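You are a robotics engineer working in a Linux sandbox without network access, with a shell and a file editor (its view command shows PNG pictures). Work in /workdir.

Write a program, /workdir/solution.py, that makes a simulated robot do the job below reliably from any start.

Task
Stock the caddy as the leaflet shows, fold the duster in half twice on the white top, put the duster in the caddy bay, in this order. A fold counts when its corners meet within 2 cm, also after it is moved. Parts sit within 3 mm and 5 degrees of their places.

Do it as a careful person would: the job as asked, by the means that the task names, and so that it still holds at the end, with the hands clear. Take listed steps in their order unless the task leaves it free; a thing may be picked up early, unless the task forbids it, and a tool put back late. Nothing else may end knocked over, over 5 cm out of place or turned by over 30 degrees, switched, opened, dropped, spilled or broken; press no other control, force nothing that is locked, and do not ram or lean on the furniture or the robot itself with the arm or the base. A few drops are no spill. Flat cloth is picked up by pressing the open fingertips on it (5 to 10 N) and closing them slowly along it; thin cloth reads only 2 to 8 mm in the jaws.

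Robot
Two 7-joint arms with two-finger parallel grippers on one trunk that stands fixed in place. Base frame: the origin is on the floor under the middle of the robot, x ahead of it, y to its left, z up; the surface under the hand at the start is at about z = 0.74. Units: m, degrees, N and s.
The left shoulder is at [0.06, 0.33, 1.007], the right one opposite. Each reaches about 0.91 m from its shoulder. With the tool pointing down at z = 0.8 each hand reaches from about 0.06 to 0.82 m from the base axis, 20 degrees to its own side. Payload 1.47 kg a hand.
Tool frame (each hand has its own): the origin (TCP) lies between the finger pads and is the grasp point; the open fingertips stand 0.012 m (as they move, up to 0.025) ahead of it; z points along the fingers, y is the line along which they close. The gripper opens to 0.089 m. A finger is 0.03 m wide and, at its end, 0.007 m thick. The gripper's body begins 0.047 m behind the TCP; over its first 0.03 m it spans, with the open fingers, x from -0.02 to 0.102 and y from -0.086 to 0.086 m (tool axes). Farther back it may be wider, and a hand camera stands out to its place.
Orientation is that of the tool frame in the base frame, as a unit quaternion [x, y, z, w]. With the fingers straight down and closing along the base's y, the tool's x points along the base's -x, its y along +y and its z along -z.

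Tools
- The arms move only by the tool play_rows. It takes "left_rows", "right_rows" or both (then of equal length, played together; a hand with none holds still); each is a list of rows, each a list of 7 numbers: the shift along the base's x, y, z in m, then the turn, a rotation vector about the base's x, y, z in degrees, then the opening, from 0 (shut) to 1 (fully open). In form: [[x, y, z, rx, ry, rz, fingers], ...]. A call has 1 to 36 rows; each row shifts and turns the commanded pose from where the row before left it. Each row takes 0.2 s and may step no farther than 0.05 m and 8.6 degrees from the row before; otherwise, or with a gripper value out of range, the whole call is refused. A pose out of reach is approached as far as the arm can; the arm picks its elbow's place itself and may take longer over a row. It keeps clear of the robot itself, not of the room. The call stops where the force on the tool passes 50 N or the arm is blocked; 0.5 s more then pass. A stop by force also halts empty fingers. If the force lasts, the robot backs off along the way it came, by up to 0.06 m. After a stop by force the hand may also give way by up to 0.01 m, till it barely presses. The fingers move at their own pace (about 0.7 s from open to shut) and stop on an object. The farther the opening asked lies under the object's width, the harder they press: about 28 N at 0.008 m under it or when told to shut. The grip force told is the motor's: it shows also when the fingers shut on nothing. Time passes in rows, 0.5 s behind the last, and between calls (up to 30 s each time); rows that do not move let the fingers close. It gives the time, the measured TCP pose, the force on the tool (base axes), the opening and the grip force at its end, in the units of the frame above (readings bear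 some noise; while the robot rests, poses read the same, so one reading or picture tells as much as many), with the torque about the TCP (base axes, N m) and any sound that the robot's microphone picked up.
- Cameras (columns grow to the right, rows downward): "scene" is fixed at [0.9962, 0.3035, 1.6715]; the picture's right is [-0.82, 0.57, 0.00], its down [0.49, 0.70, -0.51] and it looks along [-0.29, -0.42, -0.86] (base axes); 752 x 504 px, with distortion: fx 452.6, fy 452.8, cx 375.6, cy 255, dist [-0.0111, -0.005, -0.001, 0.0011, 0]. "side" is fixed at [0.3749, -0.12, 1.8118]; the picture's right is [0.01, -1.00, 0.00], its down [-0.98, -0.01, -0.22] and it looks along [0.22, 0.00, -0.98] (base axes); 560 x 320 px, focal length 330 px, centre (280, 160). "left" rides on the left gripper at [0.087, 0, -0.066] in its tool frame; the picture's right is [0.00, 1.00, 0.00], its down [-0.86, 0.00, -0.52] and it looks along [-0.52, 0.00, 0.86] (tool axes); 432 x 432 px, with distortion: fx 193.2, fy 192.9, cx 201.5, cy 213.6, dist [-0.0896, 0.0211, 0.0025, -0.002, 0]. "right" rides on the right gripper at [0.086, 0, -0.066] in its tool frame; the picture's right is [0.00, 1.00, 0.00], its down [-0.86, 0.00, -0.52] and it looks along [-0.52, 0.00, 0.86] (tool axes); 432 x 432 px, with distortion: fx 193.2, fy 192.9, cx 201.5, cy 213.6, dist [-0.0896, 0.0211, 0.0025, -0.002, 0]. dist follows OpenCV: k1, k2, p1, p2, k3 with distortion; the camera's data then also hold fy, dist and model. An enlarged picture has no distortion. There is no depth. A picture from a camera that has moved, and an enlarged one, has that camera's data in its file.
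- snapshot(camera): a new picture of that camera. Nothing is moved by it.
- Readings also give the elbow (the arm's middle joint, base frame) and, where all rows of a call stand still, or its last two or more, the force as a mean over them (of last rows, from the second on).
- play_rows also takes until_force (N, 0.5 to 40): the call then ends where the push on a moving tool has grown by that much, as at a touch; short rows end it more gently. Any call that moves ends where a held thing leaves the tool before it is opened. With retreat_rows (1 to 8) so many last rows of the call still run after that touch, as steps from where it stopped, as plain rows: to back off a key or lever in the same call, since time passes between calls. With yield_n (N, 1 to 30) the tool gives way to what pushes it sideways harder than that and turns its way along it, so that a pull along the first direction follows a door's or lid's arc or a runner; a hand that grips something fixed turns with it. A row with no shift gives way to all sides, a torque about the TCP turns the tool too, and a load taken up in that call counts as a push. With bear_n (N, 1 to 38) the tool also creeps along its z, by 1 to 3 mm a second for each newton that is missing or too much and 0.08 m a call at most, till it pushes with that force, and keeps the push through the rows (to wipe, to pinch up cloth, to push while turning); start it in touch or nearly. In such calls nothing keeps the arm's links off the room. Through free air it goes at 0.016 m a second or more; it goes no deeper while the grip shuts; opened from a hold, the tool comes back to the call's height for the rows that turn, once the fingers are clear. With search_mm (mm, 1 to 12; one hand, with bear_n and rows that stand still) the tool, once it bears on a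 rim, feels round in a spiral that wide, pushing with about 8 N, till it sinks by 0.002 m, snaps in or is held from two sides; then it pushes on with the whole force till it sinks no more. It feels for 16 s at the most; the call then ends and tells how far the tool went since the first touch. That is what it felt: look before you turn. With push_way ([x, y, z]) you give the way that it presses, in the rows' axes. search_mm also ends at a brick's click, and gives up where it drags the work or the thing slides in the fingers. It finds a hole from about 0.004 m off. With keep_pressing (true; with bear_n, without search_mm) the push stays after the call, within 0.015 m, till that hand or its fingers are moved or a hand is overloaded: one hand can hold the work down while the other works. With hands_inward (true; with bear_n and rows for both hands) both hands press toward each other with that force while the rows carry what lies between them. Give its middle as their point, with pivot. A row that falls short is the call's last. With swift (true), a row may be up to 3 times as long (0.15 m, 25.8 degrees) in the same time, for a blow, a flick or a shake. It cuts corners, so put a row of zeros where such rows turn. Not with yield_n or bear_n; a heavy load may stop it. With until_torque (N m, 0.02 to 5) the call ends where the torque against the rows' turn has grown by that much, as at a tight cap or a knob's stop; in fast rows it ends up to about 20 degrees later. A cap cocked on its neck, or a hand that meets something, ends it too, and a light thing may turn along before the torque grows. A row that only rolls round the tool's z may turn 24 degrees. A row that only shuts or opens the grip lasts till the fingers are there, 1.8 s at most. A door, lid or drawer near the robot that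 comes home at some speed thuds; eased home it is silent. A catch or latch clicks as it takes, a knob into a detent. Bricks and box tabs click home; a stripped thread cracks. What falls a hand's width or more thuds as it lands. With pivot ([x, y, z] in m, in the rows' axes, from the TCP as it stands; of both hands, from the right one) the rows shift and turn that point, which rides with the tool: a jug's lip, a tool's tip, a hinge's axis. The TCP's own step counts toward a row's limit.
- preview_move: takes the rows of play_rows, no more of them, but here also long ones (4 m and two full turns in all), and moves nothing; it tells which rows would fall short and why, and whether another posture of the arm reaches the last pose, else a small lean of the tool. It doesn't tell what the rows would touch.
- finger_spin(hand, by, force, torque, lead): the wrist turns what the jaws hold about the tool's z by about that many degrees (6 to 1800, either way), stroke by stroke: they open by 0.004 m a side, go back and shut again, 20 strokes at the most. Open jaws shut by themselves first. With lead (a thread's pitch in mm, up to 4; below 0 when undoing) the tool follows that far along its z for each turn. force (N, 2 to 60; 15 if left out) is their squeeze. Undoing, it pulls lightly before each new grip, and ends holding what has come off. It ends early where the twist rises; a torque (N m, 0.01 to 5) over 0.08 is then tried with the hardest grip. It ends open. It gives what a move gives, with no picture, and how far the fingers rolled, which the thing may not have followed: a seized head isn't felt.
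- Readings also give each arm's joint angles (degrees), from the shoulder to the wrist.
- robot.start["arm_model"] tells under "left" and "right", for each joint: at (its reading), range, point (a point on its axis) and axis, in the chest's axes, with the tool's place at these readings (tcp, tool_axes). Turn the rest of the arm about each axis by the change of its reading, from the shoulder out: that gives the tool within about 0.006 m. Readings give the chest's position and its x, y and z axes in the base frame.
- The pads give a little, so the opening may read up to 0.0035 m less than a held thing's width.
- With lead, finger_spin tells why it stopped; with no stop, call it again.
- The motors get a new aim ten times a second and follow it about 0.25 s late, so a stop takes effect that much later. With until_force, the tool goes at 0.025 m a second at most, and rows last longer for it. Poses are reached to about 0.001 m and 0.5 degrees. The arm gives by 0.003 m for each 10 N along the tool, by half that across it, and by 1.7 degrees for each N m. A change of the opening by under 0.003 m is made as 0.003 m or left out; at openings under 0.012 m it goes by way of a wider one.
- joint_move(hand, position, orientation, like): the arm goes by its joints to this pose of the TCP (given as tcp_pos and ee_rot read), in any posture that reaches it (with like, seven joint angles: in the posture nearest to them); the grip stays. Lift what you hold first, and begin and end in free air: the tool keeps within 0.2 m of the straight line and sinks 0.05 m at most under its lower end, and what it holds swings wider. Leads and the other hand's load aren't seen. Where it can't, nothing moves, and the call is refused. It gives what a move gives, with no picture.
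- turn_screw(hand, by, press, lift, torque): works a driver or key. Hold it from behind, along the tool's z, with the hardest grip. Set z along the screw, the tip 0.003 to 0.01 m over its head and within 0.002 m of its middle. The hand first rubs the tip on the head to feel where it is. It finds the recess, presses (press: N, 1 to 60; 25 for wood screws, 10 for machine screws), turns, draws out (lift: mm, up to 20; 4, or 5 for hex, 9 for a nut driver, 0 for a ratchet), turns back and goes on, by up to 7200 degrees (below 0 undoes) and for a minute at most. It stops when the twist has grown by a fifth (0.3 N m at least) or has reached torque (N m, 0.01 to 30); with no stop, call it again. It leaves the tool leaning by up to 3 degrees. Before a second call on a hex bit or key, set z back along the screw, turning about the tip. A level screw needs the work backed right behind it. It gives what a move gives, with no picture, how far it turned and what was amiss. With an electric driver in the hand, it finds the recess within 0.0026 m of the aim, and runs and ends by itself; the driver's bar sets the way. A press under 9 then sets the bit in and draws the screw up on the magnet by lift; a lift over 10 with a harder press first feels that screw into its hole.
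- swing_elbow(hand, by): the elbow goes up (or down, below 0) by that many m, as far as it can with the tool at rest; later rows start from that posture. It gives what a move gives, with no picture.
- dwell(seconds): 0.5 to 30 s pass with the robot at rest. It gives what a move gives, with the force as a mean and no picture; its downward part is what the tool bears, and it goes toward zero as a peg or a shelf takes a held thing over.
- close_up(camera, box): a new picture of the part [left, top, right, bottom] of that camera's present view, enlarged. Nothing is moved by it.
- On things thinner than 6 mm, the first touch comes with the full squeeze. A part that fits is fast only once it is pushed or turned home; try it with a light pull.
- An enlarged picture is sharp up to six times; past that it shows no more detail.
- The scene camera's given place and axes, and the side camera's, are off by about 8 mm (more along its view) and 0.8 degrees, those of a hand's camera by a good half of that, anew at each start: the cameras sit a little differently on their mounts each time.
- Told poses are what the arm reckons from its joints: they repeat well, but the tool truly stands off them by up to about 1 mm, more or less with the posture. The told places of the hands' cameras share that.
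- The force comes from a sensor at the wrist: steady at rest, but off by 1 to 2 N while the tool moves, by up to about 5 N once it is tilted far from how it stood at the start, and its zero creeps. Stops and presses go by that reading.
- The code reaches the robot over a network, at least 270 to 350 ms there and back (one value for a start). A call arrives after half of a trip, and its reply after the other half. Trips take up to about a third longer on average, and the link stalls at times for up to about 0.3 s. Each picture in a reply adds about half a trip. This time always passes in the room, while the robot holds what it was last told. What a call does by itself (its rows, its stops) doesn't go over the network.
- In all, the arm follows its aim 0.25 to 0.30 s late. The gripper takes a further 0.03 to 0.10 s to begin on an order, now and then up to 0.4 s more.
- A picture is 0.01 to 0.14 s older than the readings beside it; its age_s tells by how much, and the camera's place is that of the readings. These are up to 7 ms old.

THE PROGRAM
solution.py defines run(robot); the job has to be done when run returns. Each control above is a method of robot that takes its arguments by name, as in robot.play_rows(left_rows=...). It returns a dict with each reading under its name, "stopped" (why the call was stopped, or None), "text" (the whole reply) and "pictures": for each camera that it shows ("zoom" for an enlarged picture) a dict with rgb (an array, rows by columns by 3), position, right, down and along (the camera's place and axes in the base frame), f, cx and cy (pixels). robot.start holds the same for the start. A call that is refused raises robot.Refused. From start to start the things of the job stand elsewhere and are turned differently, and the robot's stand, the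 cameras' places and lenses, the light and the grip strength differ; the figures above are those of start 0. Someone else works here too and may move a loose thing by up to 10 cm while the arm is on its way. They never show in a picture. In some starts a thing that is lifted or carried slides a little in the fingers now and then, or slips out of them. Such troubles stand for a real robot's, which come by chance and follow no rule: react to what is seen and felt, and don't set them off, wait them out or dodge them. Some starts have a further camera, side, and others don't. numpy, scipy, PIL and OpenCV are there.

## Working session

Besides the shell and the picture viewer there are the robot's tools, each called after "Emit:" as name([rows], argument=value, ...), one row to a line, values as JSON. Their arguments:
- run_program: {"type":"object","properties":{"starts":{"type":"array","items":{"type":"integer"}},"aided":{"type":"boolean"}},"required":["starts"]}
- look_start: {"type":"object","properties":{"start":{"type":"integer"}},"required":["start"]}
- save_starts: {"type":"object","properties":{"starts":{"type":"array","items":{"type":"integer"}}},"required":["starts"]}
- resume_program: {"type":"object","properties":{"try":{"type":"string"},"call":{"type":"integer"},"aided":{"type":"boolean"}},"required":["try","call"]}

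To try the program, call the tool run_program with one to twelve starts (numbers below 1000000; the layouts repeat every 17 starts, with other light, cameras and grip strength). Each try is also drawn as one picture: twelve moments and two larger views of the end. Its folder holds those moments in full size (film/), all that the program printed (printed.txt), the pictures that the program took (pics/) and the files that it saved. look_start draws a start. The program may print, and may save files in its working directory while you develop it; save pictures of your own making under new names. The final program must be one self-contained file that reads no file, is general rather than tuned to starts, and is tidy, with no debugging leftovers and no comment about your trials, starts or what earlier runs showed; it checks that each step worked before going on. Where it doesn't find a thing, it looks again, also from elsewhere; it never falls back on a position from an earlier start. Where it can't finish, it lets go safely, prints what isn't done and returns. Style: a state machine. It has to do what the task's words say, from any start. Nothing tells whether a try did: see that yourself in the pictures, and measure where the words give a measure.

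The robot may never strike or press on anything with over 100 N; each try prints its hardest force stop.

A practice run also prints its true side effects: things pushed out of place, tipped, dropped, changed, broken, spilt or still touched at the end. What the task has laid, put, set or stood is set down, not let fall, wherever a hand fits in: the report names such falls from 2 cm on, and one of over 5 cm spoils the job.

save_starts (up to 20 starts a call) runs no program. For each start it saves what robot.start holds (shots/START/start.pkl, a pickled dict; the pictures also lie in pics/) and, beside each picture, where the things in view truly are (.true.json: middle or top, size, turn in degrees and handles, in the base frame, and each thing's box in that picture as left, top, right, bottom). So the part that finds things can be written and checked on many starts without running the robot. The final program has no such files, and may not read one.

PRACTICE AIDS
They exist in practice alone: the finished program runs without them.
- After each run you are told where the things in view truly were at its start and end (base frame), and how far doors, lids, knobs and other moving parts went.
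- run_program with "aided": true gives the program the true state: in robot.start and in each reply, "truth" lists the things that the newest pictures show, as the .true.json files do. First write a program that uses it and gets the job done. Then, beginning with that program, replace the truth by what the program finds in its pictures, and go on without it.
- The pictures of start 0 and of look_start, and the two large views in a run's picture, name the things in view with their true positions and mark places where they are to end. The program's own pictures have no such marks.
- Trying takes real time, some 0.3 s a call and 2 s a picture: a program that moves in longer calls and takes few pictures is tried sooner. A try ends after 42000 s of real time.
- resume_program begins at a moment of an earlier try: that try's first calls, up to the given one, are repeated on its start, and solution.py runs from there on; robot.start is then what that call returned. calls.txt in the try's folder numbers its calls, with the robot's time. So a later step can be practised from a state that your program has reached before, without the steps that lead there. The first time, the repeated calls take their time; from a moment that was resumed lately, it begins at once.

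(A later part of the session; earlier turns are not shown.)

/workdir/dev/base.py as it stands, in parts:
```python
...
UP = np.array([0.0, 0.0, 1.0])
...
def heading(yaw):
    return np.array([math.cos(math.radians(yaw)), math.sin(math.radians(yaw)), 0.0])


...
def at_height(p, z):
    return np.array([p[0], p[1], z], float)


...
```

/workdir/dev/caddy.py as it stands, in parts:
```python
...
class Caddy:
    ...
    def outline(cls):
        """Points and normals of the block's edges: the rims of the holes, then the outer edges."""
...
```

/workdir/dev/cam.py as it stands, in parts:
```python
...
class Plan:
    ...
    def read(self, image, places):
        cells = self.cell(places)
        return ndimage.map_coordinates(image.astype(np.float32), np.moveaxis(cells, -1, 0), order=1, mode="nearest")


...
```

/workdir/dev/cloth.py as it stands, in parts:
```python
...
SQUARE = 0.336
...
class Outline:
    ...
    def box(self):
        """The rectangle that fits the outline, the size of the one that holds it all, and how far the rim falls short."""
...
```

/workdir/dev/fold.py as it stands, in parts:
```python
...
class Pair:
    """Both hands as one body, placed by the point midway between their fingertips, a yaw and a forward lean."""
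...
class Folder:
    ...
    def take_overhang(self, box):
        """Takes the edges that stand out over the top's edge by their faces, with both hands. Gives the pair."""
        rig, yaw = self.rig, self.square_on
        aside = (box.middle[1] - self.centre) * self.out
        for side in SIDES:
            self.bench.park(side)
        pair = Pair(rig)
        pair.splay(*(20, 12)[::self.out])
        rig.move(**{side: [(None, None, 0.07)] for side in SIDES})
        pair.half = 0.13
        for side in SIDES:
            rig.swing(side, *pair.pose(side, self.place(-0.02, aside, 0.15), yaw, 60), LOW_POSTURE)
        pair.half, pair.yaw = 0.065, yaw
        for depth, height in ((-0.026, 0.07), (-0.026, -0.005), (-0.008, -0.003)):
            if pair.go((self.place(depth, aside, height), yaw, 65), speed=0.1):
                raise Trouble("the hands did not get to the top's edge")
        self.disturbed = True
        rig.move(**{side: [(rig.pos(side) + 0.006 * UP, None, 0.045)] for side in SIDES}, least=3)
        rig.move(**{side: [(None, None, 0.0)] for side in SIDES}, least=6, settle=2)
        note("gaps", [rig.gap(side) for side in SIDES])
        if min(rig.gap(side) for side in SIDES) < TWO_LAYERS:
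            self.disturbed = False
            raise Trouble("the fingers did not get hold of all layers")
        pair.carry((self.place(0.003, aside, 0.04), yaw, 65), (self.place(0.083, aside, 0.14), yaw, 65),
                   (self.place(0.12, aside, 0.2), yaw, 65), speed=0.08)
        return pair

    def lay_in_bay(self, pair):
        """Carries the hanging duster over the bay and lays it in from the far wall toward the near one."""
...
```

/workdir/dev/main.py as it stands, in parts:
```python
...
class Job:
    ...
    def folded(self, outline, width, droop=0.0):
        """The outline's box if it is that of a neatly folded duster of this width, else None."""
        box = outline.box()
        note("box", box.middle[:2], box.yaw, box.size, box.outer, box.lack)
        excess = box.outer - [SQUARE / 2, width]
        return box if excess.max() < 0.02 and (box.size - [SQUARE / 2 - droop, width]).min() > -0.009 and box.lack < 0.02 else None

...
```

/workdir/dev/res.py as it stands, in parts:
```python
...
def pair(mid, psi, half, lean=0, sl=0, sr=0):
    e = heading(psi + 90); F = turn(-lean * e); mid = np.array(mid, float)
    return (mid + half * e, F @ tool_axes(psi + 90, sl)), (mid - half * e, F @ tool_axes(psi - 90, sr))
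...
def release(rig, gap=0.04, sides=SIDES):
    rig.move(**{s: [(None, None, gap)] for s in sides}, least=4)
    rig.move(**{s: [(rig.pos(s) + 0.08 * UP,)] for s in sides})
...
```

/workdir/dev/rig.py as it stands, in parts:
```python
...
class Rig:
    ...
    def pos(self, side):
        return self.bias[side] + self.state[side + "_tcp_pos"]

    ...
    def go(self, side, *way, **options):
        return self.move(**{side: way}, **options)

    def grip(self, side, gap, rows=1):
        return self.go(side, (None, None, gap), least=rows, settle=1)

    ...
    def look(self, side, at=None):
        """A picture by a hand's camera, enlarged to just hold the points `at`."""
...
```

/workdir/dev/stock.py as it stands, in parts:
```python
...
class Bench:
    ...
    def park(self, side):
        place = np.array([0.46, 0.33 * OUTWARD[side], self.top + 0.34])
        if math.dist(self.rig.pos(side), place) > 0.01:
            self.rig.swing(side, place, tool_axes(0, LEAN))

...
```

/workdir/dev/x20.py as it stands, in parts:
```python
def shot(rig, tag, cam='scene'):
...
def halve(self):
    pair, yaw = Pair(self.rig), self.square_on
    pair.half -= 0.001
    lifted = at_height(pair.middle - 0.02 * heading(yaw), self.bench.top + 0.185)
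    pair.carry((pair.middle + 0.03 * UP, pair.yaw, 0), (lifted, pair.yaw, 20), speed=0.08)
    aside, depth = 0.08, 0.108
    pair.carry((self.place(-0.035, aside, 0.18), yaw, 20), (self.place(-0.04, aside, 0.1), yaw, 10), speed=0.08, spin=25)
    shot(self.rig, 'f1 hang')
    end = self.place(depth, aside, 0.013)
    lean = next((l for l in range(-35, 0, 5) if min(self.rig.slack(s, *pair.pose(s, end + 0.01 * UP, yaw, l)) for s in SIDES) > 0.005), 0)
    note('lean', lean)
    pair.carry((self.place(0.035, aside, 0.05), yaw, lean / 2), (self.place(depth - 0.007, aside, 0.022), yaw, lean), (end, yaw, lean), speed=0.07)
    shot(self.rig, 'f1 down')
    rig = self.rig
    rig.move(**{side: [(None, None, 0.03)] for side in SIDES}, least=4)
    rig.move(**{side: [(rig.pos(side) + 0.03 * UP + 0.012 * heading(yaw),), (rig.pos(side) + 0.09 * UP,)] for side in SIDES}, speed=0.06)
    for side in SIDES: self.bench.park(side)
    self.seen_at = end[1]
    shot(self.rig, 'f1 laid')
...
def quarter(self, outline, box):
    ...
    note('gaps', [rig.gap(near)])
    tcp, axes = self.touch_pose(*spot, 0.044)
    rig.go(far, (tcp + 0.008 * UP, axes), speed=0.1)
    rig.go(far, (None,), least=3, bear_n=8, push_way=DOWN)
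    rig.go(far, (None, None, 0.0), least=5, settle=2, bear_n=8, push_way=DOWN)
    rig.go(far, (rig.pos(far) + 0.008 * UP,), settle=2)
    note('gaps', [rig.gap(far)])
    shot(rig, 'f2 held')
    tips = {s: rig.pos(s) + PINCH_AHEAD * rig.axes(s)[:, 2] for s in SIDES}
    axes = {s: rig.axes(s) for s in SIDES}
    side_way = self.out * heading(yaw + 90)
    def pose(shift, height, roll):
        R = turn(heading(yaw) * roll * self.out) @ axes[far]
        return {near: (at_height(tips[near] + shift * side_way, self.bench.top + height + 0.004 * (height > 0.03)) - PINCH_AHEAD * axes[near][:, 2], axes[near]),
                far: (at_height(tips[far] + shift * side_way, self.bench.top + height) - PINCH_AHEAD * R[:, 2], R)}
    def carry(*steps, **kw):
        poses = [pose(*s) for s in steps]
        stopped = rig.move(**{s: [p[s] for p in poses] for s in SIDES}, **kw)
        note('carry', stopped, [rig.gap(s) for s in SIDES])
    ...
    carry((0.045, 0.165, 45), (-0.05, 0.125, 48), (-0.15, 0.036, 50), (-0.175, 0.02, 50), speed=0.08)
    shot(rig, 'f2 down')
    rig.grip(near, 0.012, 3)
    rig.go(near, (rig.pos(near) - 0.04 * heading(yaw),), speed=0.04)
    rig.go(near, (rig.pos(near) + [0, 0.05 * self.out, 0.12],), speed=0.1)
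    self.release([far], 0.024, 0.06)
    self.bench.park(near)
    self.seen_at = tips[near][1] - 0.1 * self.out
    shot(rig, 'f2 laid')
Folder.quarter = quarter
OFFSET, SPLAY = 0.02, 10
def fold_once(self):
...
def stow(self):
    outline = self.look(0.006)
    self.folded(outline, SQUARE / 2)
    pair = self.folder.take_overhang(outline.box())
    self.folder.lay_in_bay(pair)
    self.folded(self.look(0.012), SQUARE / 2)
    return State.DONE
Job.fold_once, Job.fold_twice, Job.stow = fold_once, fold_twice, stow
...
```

Emit:
resume_program(try="045_start31", call=249, aided=true)

```text
start 31: the program ran to its end; ended at 674 s after 71 calls; force stops 0; side effects: none; picture: runs/048_start31/film.png
truly, at the start (base frame, m): spare capacitor middle [0.552, -0.203, 0.766], turned -100.0 degrees; spare capacitor middle [0.628, -0.201, 0.766], turned -102.0 degrees; spare capacitor middle [0.653, -0.119, 0.766], turned -87.0 degrees; spare capacitor middle [0.656, 0.033, 0.766], turned -95.0 degrees; spare capacitor middle [0.713, -0.129, 0.766], turned -98.0 degrees; spare bearing middle [0.582, -0.145, 0.745], turned -76.0 degrees; spare bearing middle [0.719, -0.061, 0.745], turned -113.0 degrees; spare bearing middle [0.657, -0.068, 0.745], turned -64.0 degrees; rubber bobbin middle [0.568, -0.008, 0.753], turned -118.0 degrees; rubber bobbin middle [0.698, -0.202, 0.753], turned -98.0 degrees; duster middle [0.671, 0.211, 0.761], its own corners [[0.72, 0.25, 0.741], [0.786, 0.159, 0.742], [0.646, 0.246, 0.792], [0.588, 0.315, 0.744]], 22% lying open; white top top [0.845, -0.065, 0.74], turned -90.0 degrees; caddy bay top [0.649, -0.375, 0.746], turned -90.0 degrees; wooden caddy middle [0.71, -0.375, 0.769], turned -90.0 degrees
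truly, at the end (base frame, m): spare capacitor middle [0.857, -0.424, 0.772], turned -110.0 degrees; spare capacitor middle [0.857, -0.472, 0.772], turned -110.0 degrees; spare capacitor middle [0.857, -0.28, 0.772], turned -98.0 degrees; spare capacitor middle [0.856, -0.328, 0.772], turned -112.0 degrees; spare capacitor middle [0.857, -0.375, 0.772], turned -106.0 degrees; spare bearing middle [0.799, -0.28, 0.773], turned -85.0 degrees; spare bearing middle [0.799, -0.328, 0.773], turned -126.0 degrees; spare bearing middle [0.798, -0.376, 0.773], turned -77.0 degrees; rubber bobbin middle [0.798, -0.472, 0.781], turned -135.0 degrees; rubber bobbin middle [0.798, -0.423, 0.781], turned -105.0 degrees; duster middle [0.558, 0.018, 0.751], its own corners [[0.527, 0.111, 0.741], [0.523, 0.121, 0.741], [0.494, 0.117, 0.741], [0.483, 0.103, 0.74]], 23% lying open; white top top [0.845, -0.065, 0.74], turned -90.0 degrees; caddy bay top [0.649, -0.375, 0.746], turned -90.0 degrees; wooden caddy middle [0.71, -0.375, 0.769], turned -90.0 degrees
STOW: the fingers did not get hold of all layers
Done: the caddy is stocked and the duster lies folded in its bay.
```

```bash
cd /workdir/dev; cat > shots.py <<'E'
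import sys,re,glob,cv2,numpy as np
ims=[]
for r in sys.argv[3:]:
    d=glob.glob(f'/workdir/runs/{r}*')[0]
    for l in open(d+'/log.txt'):
        m=re.search(r'SHOT (\d+) ([^[]*)',l)
        if m:
            im=cv2.resize(cv2.imread(f'{d}/c/{int(m.group(1)):03d}.png'),(int(sys.argv[2]),)*2,interpolation=cv2.INTER_AREA); cv2.putText(im,m.group(2),(3,14),0,0.5,(255,0,0),1); ims.append(im)
n=int(sys.argv[1]); ims+=[np.zeros_like(ims[0])]*(-len(ims)%n)
cv2.imwrite('/workdir/v/a.png',np.vstack([np.hstack(ims[i:i+n]) for i in range(0,len(ims),n)]))
E
./ll 048 "SHOT|lean|gaps|box|carry|spot|reach|stopped|TROU" 230; python3 shots.py 4 340 048
```

```text
 # gaps [.002,.002]
 # SHOT 266 f1 hang [13,37,330,332,334,335] [[-49,-62,-56][-13,-65,-51][-12,270,-51][-25,267,-53]]
 # lean -20
 # SHOT 268 f1 down [2,5,334,335,335,336] [[-22,-67,-30][-17,-68,-32][-17,268,-35][-18,267,-33]]
 # SHOT 273 f1 laid [3,10,333,334,335,336] [[-24,-67,-30][-15,-68,-33][-15,268,-39][-17,266,-37]]
 # box [.553 .100] -.618 [.124 .332] [.133 .336] .002
 # spot (array([.600,.100,. ]),np.float64(-.618),0) .101 -.049
 # gaps [.0]
 # gaps [.004]
 # SHOT 292 f2 held [5,11,317,319,322,324] [[-24,-59,-27][-14,-61,-32][-19,263,-33][-20,258,-32]]
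 # carry None [.0,.003]
 # SHOT 294 f2 hang [2,23,24,24,42,43] [[33,147,3][32,148,1][38,170,1][24,189,1]]
 # carry None [.0,.003]
 # SHOT 296 f2 down [11,19,26,30,43,43] [[31,110,1][27,120,1][1,115,1][-12,101,-2]]
 # SHOT 304 f2 laid [12,19,26,31,43,44] [[31,110,1][27,121,1][1,116,1][-13,103,-2]]
 # box [.552 .013] -19.477 [.166 .172] [.175 .181] .046
 # gaps [.002,.0]
 # TROUBLE the fingers did not get hold of all layers
```

View /workdir/v/a.png

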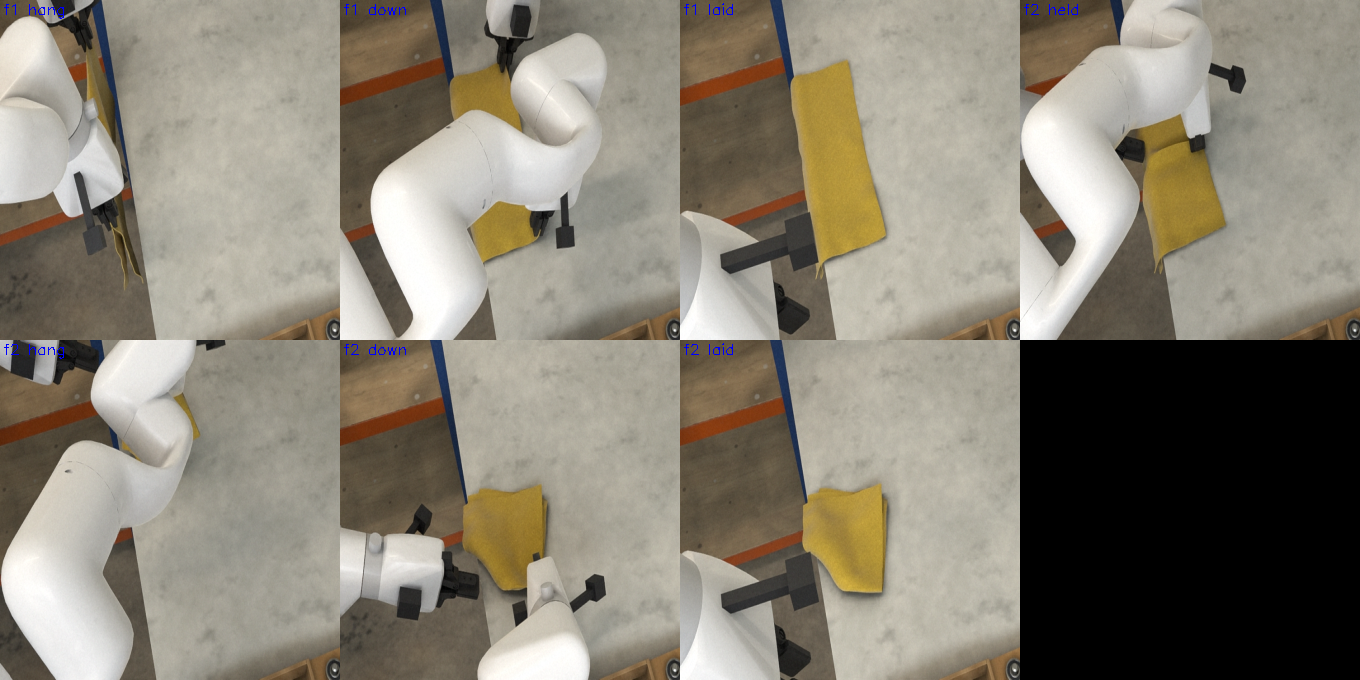

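```bash
cd /workdir/dev; sed -i 's/aside, depth = 0.08, 0.108/aside, depth = 0.08, 0.127/' x20.py; ./gx 045_start31 249 FOLD_ONCE x20.py
```

```text
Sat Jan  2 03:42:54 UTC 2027
```

Emit:
resume_program(try="045_start31", call=249, aided=true)

```text
start 31: the program ran to its end; ended at 709 s after 79 calls; force stops 0; side effects: none; picture: runs/049_start31/film.png
truly, at the start (base frame, m): spare capacitor middle [0.552, -0.203, 0.766], turned -100.0 degrees; spare capacitor middle [0.628, -0.201, 0.766], turned -102.0 degrees; spare capacitor middle [0.653, -0.119, 0.766], turned -87.0 degrees; spare capacitor middle [0.656, 0.033, 0.766], turned -95.0 degrees; spare capacitor middle [0.713, -0.129, 0.766], turned -98.0 degrees; spare bearing middle [0.582, -0.145, 0.745], turned -76.0 degrees; spare bearing middle [0.719, -0.061, 0.745], turned -113.0 degrees; spare bearing middle [0.657, -0.068, 0.745], turned -64.0 degrees; rubber bobbin middle [0.568, -0.008, 0.753], turned -118.0 degrees; rubber bobbin middle [0.698, -0.202, 0.753], turned -98.0 degrees; duster middle [0.671, 0.211, 0.761], its own corners [[0.72, 0.25, 0.741], [0.786, 0.159, 0.742], [0.646, 0.246, 0.792], [0.588, 0.315, 0.744]], 22% lying open; white top top [0.845, -0.065, 0.74], turned -90.0 degrees; caddy bay top [0.649, -0.375, 0.746], turned -90.0 degrees; wooden caddy middle [0.71, -0.375, 0.769], turned -90.0 degrees
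truly, at the end (base frame, m): spare capacitor middle [0.857, -0.424, 0.772], turned -110.0 degrees; spare capacitor middle [0.857, -0.472, 0.772], turned -110.0 degrees; spare capacitor middle [0.857, -0.28, 0.772], turned -98.0 degrees; spare capacitor middle [0.856, -0.328, 0.772], turned -112.0 degrees; spare capacitor middle [0.857, -0.375, 0.772], turned -106.0 degrees; spare bearing middle [0.799, -0.28, 0.773], turned -85.0 degrees; spare bearing middle [0.799, -0.328, 0.773], turned -126.0 degrees; spare bearing middle [0.798, -0.376, 0.773], turned -77.0 degrees; rubber bobbin middle [0.798, -0.472, 0.781], turned -135.0 degrees; rubber bobbin middle [0.798, -0.423, 0.781], turned -105.0 degrees; duster middle [0.649, -0.373, 0.755], its own corners [[0.598, -0.362, 0.747], [0.594, -0.27, 0.747], [0.562, -0.296, 0.747], [0.559, -0.3, 0.761]], 26% lying open; white top top [0.845, -0.065, 0.74], turned -90.0 degrees; caddy bay top [0.649, -0.375, 0.746], turned -90.0 degrees; wooden caddy middle [0.71, -0.375, 0.769], turned -90.0 degrees
Done: the caddy is stocked and the duster lies folded in its bay.
```

```bash
cd /workdir/dev; ./ll 049 "SHOT|lean|gaps|box|carry|spot|reach|stopped|TROU|TRUE" 230; python3 shots.py 4 340 049
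```

```text
 # outline .81 True [.651 .017] TRUE [207,237,331,336,389,412]
 # gaps [.002,.002]
 # SHOT 266 f1 hang [14,41,329,331,335,335] [[-52,-62,-54][-12,-65,-49][-10,270,-49][-23,266,-52]]
 # lean -15
 # SHOT 268 f1 down [3,5,335,336,336,337] [[-24,-67,0][-19,-68,-1][-21,269,-9][-23,268,-7]]
 # SHOT 273 f1 laid [2,5,335,336,336,337] [[-24,-67,-1][-19,-68,-2][-20,269,-11][-22,268,-10]]
 # outline .47 False [.556 .098] TRUE [2,5,335,336,336,337]
 # box [.556 .101 ] -.869 [.159 .333] [.165 .336] .012
 # spot (array([.620,.1 ,. ]),np.float64(-.869),0) .102 -.028
 # gaps [.002]
 # gaps [.004]
 # SHOT 294 f2 held [1,7,327,327,329,329] [[-9,-61,8][-6,-63,2][-9,266,1][-10,266,2]]
 # carry None [.002,.004]
 # SHOT 296 f2 hang [9,67,67,69,81,88] [[-33,127,45][-14,188,26][-50,198,81][-45,205,85]]
 # carry None [.002,.004]
 # SHOT 298 f2 down [4,21,22,40,46,47] [[-28,56,-22][-13,87,-2][-42,51,-7][-40,51,-4]]
 # SHOT 306 f2 laid [4,25,26,43,44,47] [[-20,57,-30][-13,88,-1][-38,52,-15][-37,54,-12]]
 # outline .25 True [ .549 -.008 ] TRUE [4,25,26,43,44,47]
 # box [ .548 -.006] .370 [.166 .174] [.174 .184] .017
 # gaps [.003,.004]
 # over bay TRUE [25,37,50,131,141,154] [[.675,-.387,.847][.711,-.27,.94][.695,-.303,.945][.674,-.299,.957]]
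 # outline .27 True [ .652 -.371] TRUE [15,41,48,75,75,92]
 # box [ .654 -.369] 3.187 [.176 .177] [.194 .188] .015
```

View /workdir/v/a.png

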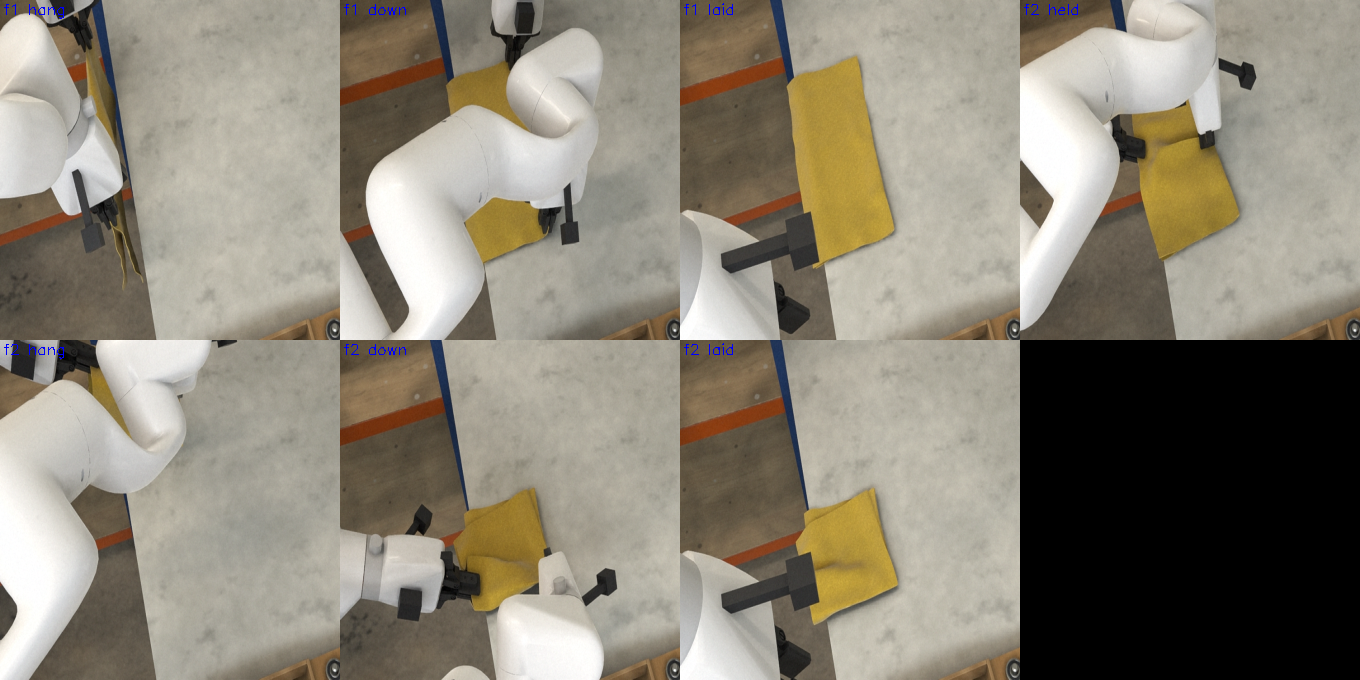

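```bash
cd /workdir/dev; python3 - <<'E'
s=open('x20.py').read()
a=s.index("    tips = {s: rig.pos(s)"); b=s.index("    shot(rig, 'f2 laid')")
s=s[:a]+'''    pair = Pair(rig)
    yaw, back = self.square_on + 90 * self.out, heading(self.square_on)
    start = at_height(pair.middle, self.bench.top)
    def at(aside, height, inward=0.0): return start + aside * heading(yaw) + height * UP + inward * back
    pair.carry((at(0, 0.04), pair.yaw, 0), (at(0, 0.185), yaw, 25), (at(0.06, 0.185, INWARD), yaw, 45), speed=0.08, spin=25, settle=3)
    shot(rig, 'f2 hang')
    pair.carry((at(0.045, 0.165, INWARD), yaw, 45), (at(-0.05, 0.135, INWARD), yaw, 50), (at(-0.16, 0.04, INWARD), yaw, 55), (at(-0.185, 0.022, INWARD), yaw, 55), speed=0.08)
    shot(rig, 'f2 down')
    rig.grip(near, 0.012, 3)
    rig.go(near, (rig.pos(near) - 0.04 * back + 0.008 * UP,), speed=0.04)
    rig.go(near, (rig.pos(near) + [0, 0.05 * self.out, 0.12],), speed=0.1)
    self.release([far], 0.024, 0.06)
    self.bench.park(near)
    self.seen_at = start[1] - 0.1 * self.out
'''+s[b:]
s=s.replace("OFFSET, SPLAY = 0.02, 10","OFFSET, SPLAY, INWARD = 0.0, 10, 0.01")
s=s.replace("""    pair = self.folder.take_overhang(outline.box())
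    self.folder.lay_in_bay(pair)
    self.folded(self.look(0.012), SQUARE / 2)
""","")
open('x20.py','w').write(s)
E
grep -n "STATE" ../runs/049_start31/log.txt; grep -B1 "STATE FOLD_TWICE" ../runs/049_start31/log.txt | cut -c1-30; ./gx 045_start31 273 FOLD_TWICE x20.py
```

```text
1:  # STATE FOLD_ONCE 508.4
31:  # STATE FOLD_TWICE 564.0
72:  # STATE STOW 645.3
  # SHOT 273 f1 laid [2, 5, 33
  # STATE FOLD_TWICE 564.0
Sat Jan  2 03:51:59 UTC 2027
```

Emit:
resume_program(try="049_start31", call=273, aided=true)

```text
start 31: the program ran to its end; ended at 652 s after 36 calls; force stops 0; side effects: none; picture: runs/050_start31/film.png
truly, at the start (base frame, m): spare capacitor middle [0.552, -0.203, 0.766], turned -100.0 degrees; spare capacitor middle [0.628, -0.201, 0.766], turned -102.0 degrees; spare capacitor middle [0.653, -0.119, 0.766], turned -87.0 degrees; spare capacitor middle [0.656, 0.033, 0.766], turned -95.0 degrees; spare capacitor middle [0.713, -0.129, 0.766], turned -98.0 degrees; spare bearing middle [0.582, -0.145, 0.745], turned -76.0 degrees; spare bearing middle [0.719, -0.061, 0.745], turned -113.0 degrees; spare bearing middle [0.657, -0.068, 0.745], turned -64.0 degrees; rubber bobbin middle [0.568, -0.008, 0.753], turned -118.0 degrees; rubber bobbin middle [0.698, -0.202, 0.753], turned -98.0 degrees; duster middle [0.671, 0.211, 0.761], its own corners [[0.72, 0.25, 0.741], [0.786, 0.159, 0.742], [0.646, 0.246, 0.792], [0.588, 0.315, 0.744]], 22% lying open; white top top [0.845, -0.065, 0.74], turned -90.0 degrees; caddy bay top [0.649, -0.375, 0.746], turned -90.0 degrees; wooden caddy middle [0.71, -0.375, 0.769], turned -90.0 degrees
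truly, at the end (base frame, m): spare capacitor middle [0.857, -0.424, 0.772], turned -110.0 degrees; spare capacitor middle [0.857, -0.472, 0.772], turned -110.0 degrees; spare capacitor middle [0.857, -0.28, 0.772], turned -98.0 degrees; spare capacitor middle [0.856, -0.328, 0.772], turned -112.0 degrees; spare capacitor middle [0.857, -0.375, 0.772], turned -106.0 degrees; spare bearing middle [0.799, -0.28, 0.773], turned -85.0 degrees; spare bearing middle [0.799, -0.328, 0.773], turned -126.0 degrees; spare bearing middle [0.798, -0.376, 0.773], turned -77.0 degrees; rubber bobbin middle [0.798, -0.472, 0.781], turned -135.0 degrees; rubber bobbin middle [0.798, -0.423, 0.781], turned -105.0 degrees; duster middle [0.551, -0.03, 0.744], its own corners [[0.472, 0.043, 0.726], [0.473, 0.053, 0.736], [0.457, 0.004, 0.716], [0.456, 0.007, 0.718]], 28% lying open; white top top [0.845, -0.065, 0.74], turned -90.0 degrees; caddy bay top [0.649, -0.375, 0.746], turned -90.0 degrees; wooden caddy middle [0.71, -0.375, 0.769], turned -90.0 degrees
Done: the caddy is stocked and the duster lies folded in its bay.
```

```bash
cd /workdir/dev; ./ll 050 "SHOT|lean|gaps|box|carry|spot|reach|stopped|TROU|TRUE" 230; python3 shots.py 4 340 050
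```

```text
 # outline .47 False [.556 .098] TRUE [2,5,335,336,336,337]
 # box [.556 .100] -1.041 [.158 .332] [.166 .338] .011
 # spot (array([.620,.099,. ]),np.float64(-1.041),0) .082 -.028
 # gaps [.003]
 # gaps [.004]
 # SHOT 294 f2 held [2,7,328,329,329,330] [[-7,-63,8][-4,-64,2][-7,266,1][-8,265,2]]
 # SHOT 296 f2 hang [8,23,64,65,68,70] [[-8,131,28][-6,154,24][-39,166,77][-33,170,80]]
 # SHOT 298 f2 down [3,12,42,44,52,55] [[-27,43,-12][-24,52,-4][-44,3,-18][-43,5,-16]]
 # SHOT 306 f2 laid [4,14,40,43,52,55] [[-25,43,-14][-24,53,-4][-39,4,-24][-40,7,-22]]
 # outline .25 True [ .556 -.025] TRUE [4,14,40,43,52,55]
 # box [ .554 -.024] 4.752 [.170 .167 ] [.177 .172] .015
```

```bash
cd /workdir/dev; wc -l *.py | tail -40; cat x20.py; cat gx; cat go; cat mk
```

```text
   103 res.py
   197 rig.py
    19 seq.py
    10 shots.py
   506 stock.py
    14 sw.py
    52 t1.py
    13 t10.py
    27 t2.py
    13 t3.py
    10 t4.py
    22 t5.py
    19 t6.py
    18 t7.py
    15 t8.py
    17 t9.py
     6 tc.py
     7 tc2.py
    18 tk.py
    17 x1.py
    20 x10.py
    17 x11.py
    18 x12.py
    13 x13.py
    13 x14.py
    15 x15.py
    14 x16.py
    18 x17.py
    17 x18.py
    12 x19.py
    19 x2.py
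   101 x20.py
    20 x3.py
    15 x4.py
    19 x5.py
    16 x6.py
    15 x7.py
    21 x8.py
    23 x9.py
  3242 total

def shot(rig, tag, cam='scene'):
    p = rig.robot.start['pictures'].get(cam) or SCENE
    q = (np.array([0.56, 0.06, 0.79]) - SCENE['position']); z = q @ SCENE['along']
    u, v = SCENE['cx'] + SCENE['f'] * (q @ SCENE['right']) / z, SCENE['cy'] + SCENE['f'] * (q @ SCENE['down']) / z
    h = SCENE['f'] * 0.23 / z; H, W = SCENE['rgb'].shape[:2]
    u, v = np.clip(u, h, W - h), np.clip(v, h, H - h)
    rig.call('close_up', camera='scene', box=[int(u - h), int(v - h), int(u + h), int(v + h)])
    c = own(); D = sorted(round(1e3 * math.dist(p, q)) for p, q in itertools.combinations(c, 2))
    note('SHOT', DBG['pic'], tag, D, np.round(1e3 * (c - [0.4965, 0, 0.74])).astype(int).tolist())
def halve(self):
    pair, yaw = Pair(self.rig), self.square_on
    pair.half -= 0.001
    lifted = at_height(pair.middle - 0.02 * heading(yaw), self.bench.top + 0.185)
    pair.carry((pair.middle + 0.03 * UP, pair.yaw, 0), (lifted, pair.yaw, 20), speed=0.08)
    aside, depth = 0.08, 0.127
    pair.carry((self.place(-0.035, aside, 0.18), yaw, 20), (self.place(-0.04, aside, 0.1), yaw, 10), speed=0.08, spin=25)
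    shot(self.rig, 'f1 hang')
    end = self.place(depth, aside, 0.013)
    lean = next((l for l in range(-35, 0, 5) if min(self.rig.slack(s, *pair.pose(s, end + 0.01 * UP, yaw, l)) for s in SIDES) > 0.005), 0)
    note('lean', lean)
    pair.carry((self.place(0.035, aside, 0.05), yaw, lean / 2), (self.place(depth - 0.007, aside, 0.022), yaw, lean), (end, yaw, lean), speed=0.07)
    shot(self.rig, 'f1 down')
    rig = self.rig
    rig.move(**{side: [(None, None, 0.03)] for side in SIDES}, least=4)
    rig.move(**{side: [(rig.pos(side) + 0.03 * UP + 0.012 * heading(yaw),), (rig.pos(side) + 0.09 * UP,)] for side in SIDES}, speed=0.06)
    for side in SIDES: self.bench.park(side)
    self.seen_at = end[1]
    shot(self.rig, 'f1 laid')
Folder.halve = halve
def edge_pose(self, side, point, splay, lean=65):
    axes = turn([0, 0, self.square_on]) @ turn([0, -lean, 0]) @ tool_axes(90 * OUTWARD[side], -splay)
    return point - PINCH_AHEAD * axes[:, 2], axes
Folder.edge_pose = edge_pose
def quarter(self, outline, box):
    rig, near, far, yaw = self.rig, self.other, self.main, self.square_on
    way = heading(box.yaw)
    crest = box.middle + (box.size[0] / 2 - 0.015) * way
    spot = self.reach(far, crest, box.yaw, (0, 4, 8, 12, 16, 20))
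    rim = crest - (SQUARE / 2 - 0.015) * way
    aside = (rim[1] - self.centre) * self.out + OFFSET
    note('spot', spot, aside, self.bench.inland(rim))
    self.hover(far, spot, 0.044)
    rig.go(near, (None, None, 0.07))
    rig.swing(near, *self.edge_pose(near, self.place(-0.02, aside + 0.065, 0.15), 20, 60), LOW_POSTURE)
    for depth, height in ((-0.026, 0.07), (-0.026, -0.005), (-0.008, -0.003)):
        if rig.go(near, self.edge_pose(near, self.place(depth, aside, height), SPLAY), speed=0.1):
            raise Trouble("the hand did not get to the top's edge")
    self.disturbed = True
    rig.go(near, (rig.pos(near) + 0.006 * UP, None, 0.045), least=3)
    rig.grip(near, 0.0, 6)
    note('gaps', [rig.gap(near)])
    tcp, axes = self.touch_pose(*spot, 0.044)
    rig.go(far, (tcp + 0.008 * UP, axes), speed=0.1)
    rig.go(far, (None,), least=3, bear_n=8, push_way=DOWN)
    rig.go(far, (None, None, 0.0), least=5, settle=2, bear_n=8, push_way=DOWN)
    rig.go(far, (rig.pos(far) + 0.008 * UP,), settle=2)
    note('gaps', [rig.gap(far)])
    shot(rig, 'f2 held')
    pair = Pair(rig)
    yaw, back = self.square_on + 90 * self.out, heading(self.square_on)
    start = at_height(pair.middle, self.bench.top)
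    def at(aside, height, inward=0.0): return start + aside * heading(yaw) + height * UP + inward * back
    pair.carry((at(0, 0.04), pair.yaw, 0), (at(0, 0.185), yaw, 25), (at(0.06, 0.185, INWARD), yaw, 45), speed=0.08, spin=25, settle=3)
    shot(rig, 'f2 hang')
    pair.carry((at(0.045, 0.165, INWARD), yaw, 45), (at(-0.05, 0.135, INWARD), yaw, 50), (at(-0.16, 0.04, INWARD), yaw, 55), (at(-0.185, 0.022, INWARD), yaw, 55), speed=0.08)
    shot(rig, 'f2 down')
    rig.grip(near, 0.012, 3)
    rig.go(near, (rig.pos(near) - 0.04 * back + 0.008 * UP,), speed=0.04)
    rig.go(near, (rig.pos(near) + [0, 0.05 * self.out, 0.12],), speed=0.1)
    self.release([far], 0.024, 0.06)
    self.bench.park(near)
    self.seen_at = start[1] - 0.1 * self.out
    shot(rig, 'f2 laid')
Folder.quarter = quarter
OFFSET, SPLAY, INWARD = 0.0, 10, 0.01
def fold_once(self):
    folder, outline = self.folder, self.look()
    for edge in outline.full_edges():
        spots = folder.edge_spots(outline, edge, SQUARE / 2, 0.013)
        if spots and edge.inward[0] > 0.95:
            folder.pinch(outline, spots, 0.044)
            folder.halve()
            return State.FOLD_TWICE
    return State.DONE
def fold_twice(self):
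    outline = self.look()
    self.folded(outline, SQUARE)
    self.folder.quarter(outline, outline.box())
    return State.STOW
def stow(self):
    outline = self.look(0.006)
    self.folded(outline, SQUARE / 2)
    return State.DONE
Job.fold_once, Job.fold_twice, Job.stow = fold_once, fold_twice, stow
Job.recover = lambda self: State.DONE
_resumed = resumed
def resumed(robot, start):
    global SCENE
    SCENE = pickle.load(open(f'/workdir/runs/{start}/start.pkl', 'rb'))['pictures']['scene']
    return _resumed(robot, start)
#!/bin/bash
# gx run call STATE file
cd /workdir/dev; echo "RESUME = ('$1', $2, '$3'); LIMIT = ${5:-8}; AGAIN = 0" > r0.py
./mk base.py cam.py caddy.py parts.py rig.py stock.py cloth.py fold.py main.py dbg.py res.py r0.py r1.py $4
#!/bin/bash
# go start call STATE limit
cd /workdir/dev; echo "RESUME = ($1, $2, '$3'); LIMIT = ${4:-8}; AGAIN = ${5:-0}" > r0.py
./mk base.py cam.py caddy.py parts.py rig.py stock.py cloth.py fold.py main.py dbg.py res.py r0.py r1.py
#!/bin/bash
cd /workdir/dev; cat "$@" > ../solution.py; python3 -m py_compile ../solution.py && date
```

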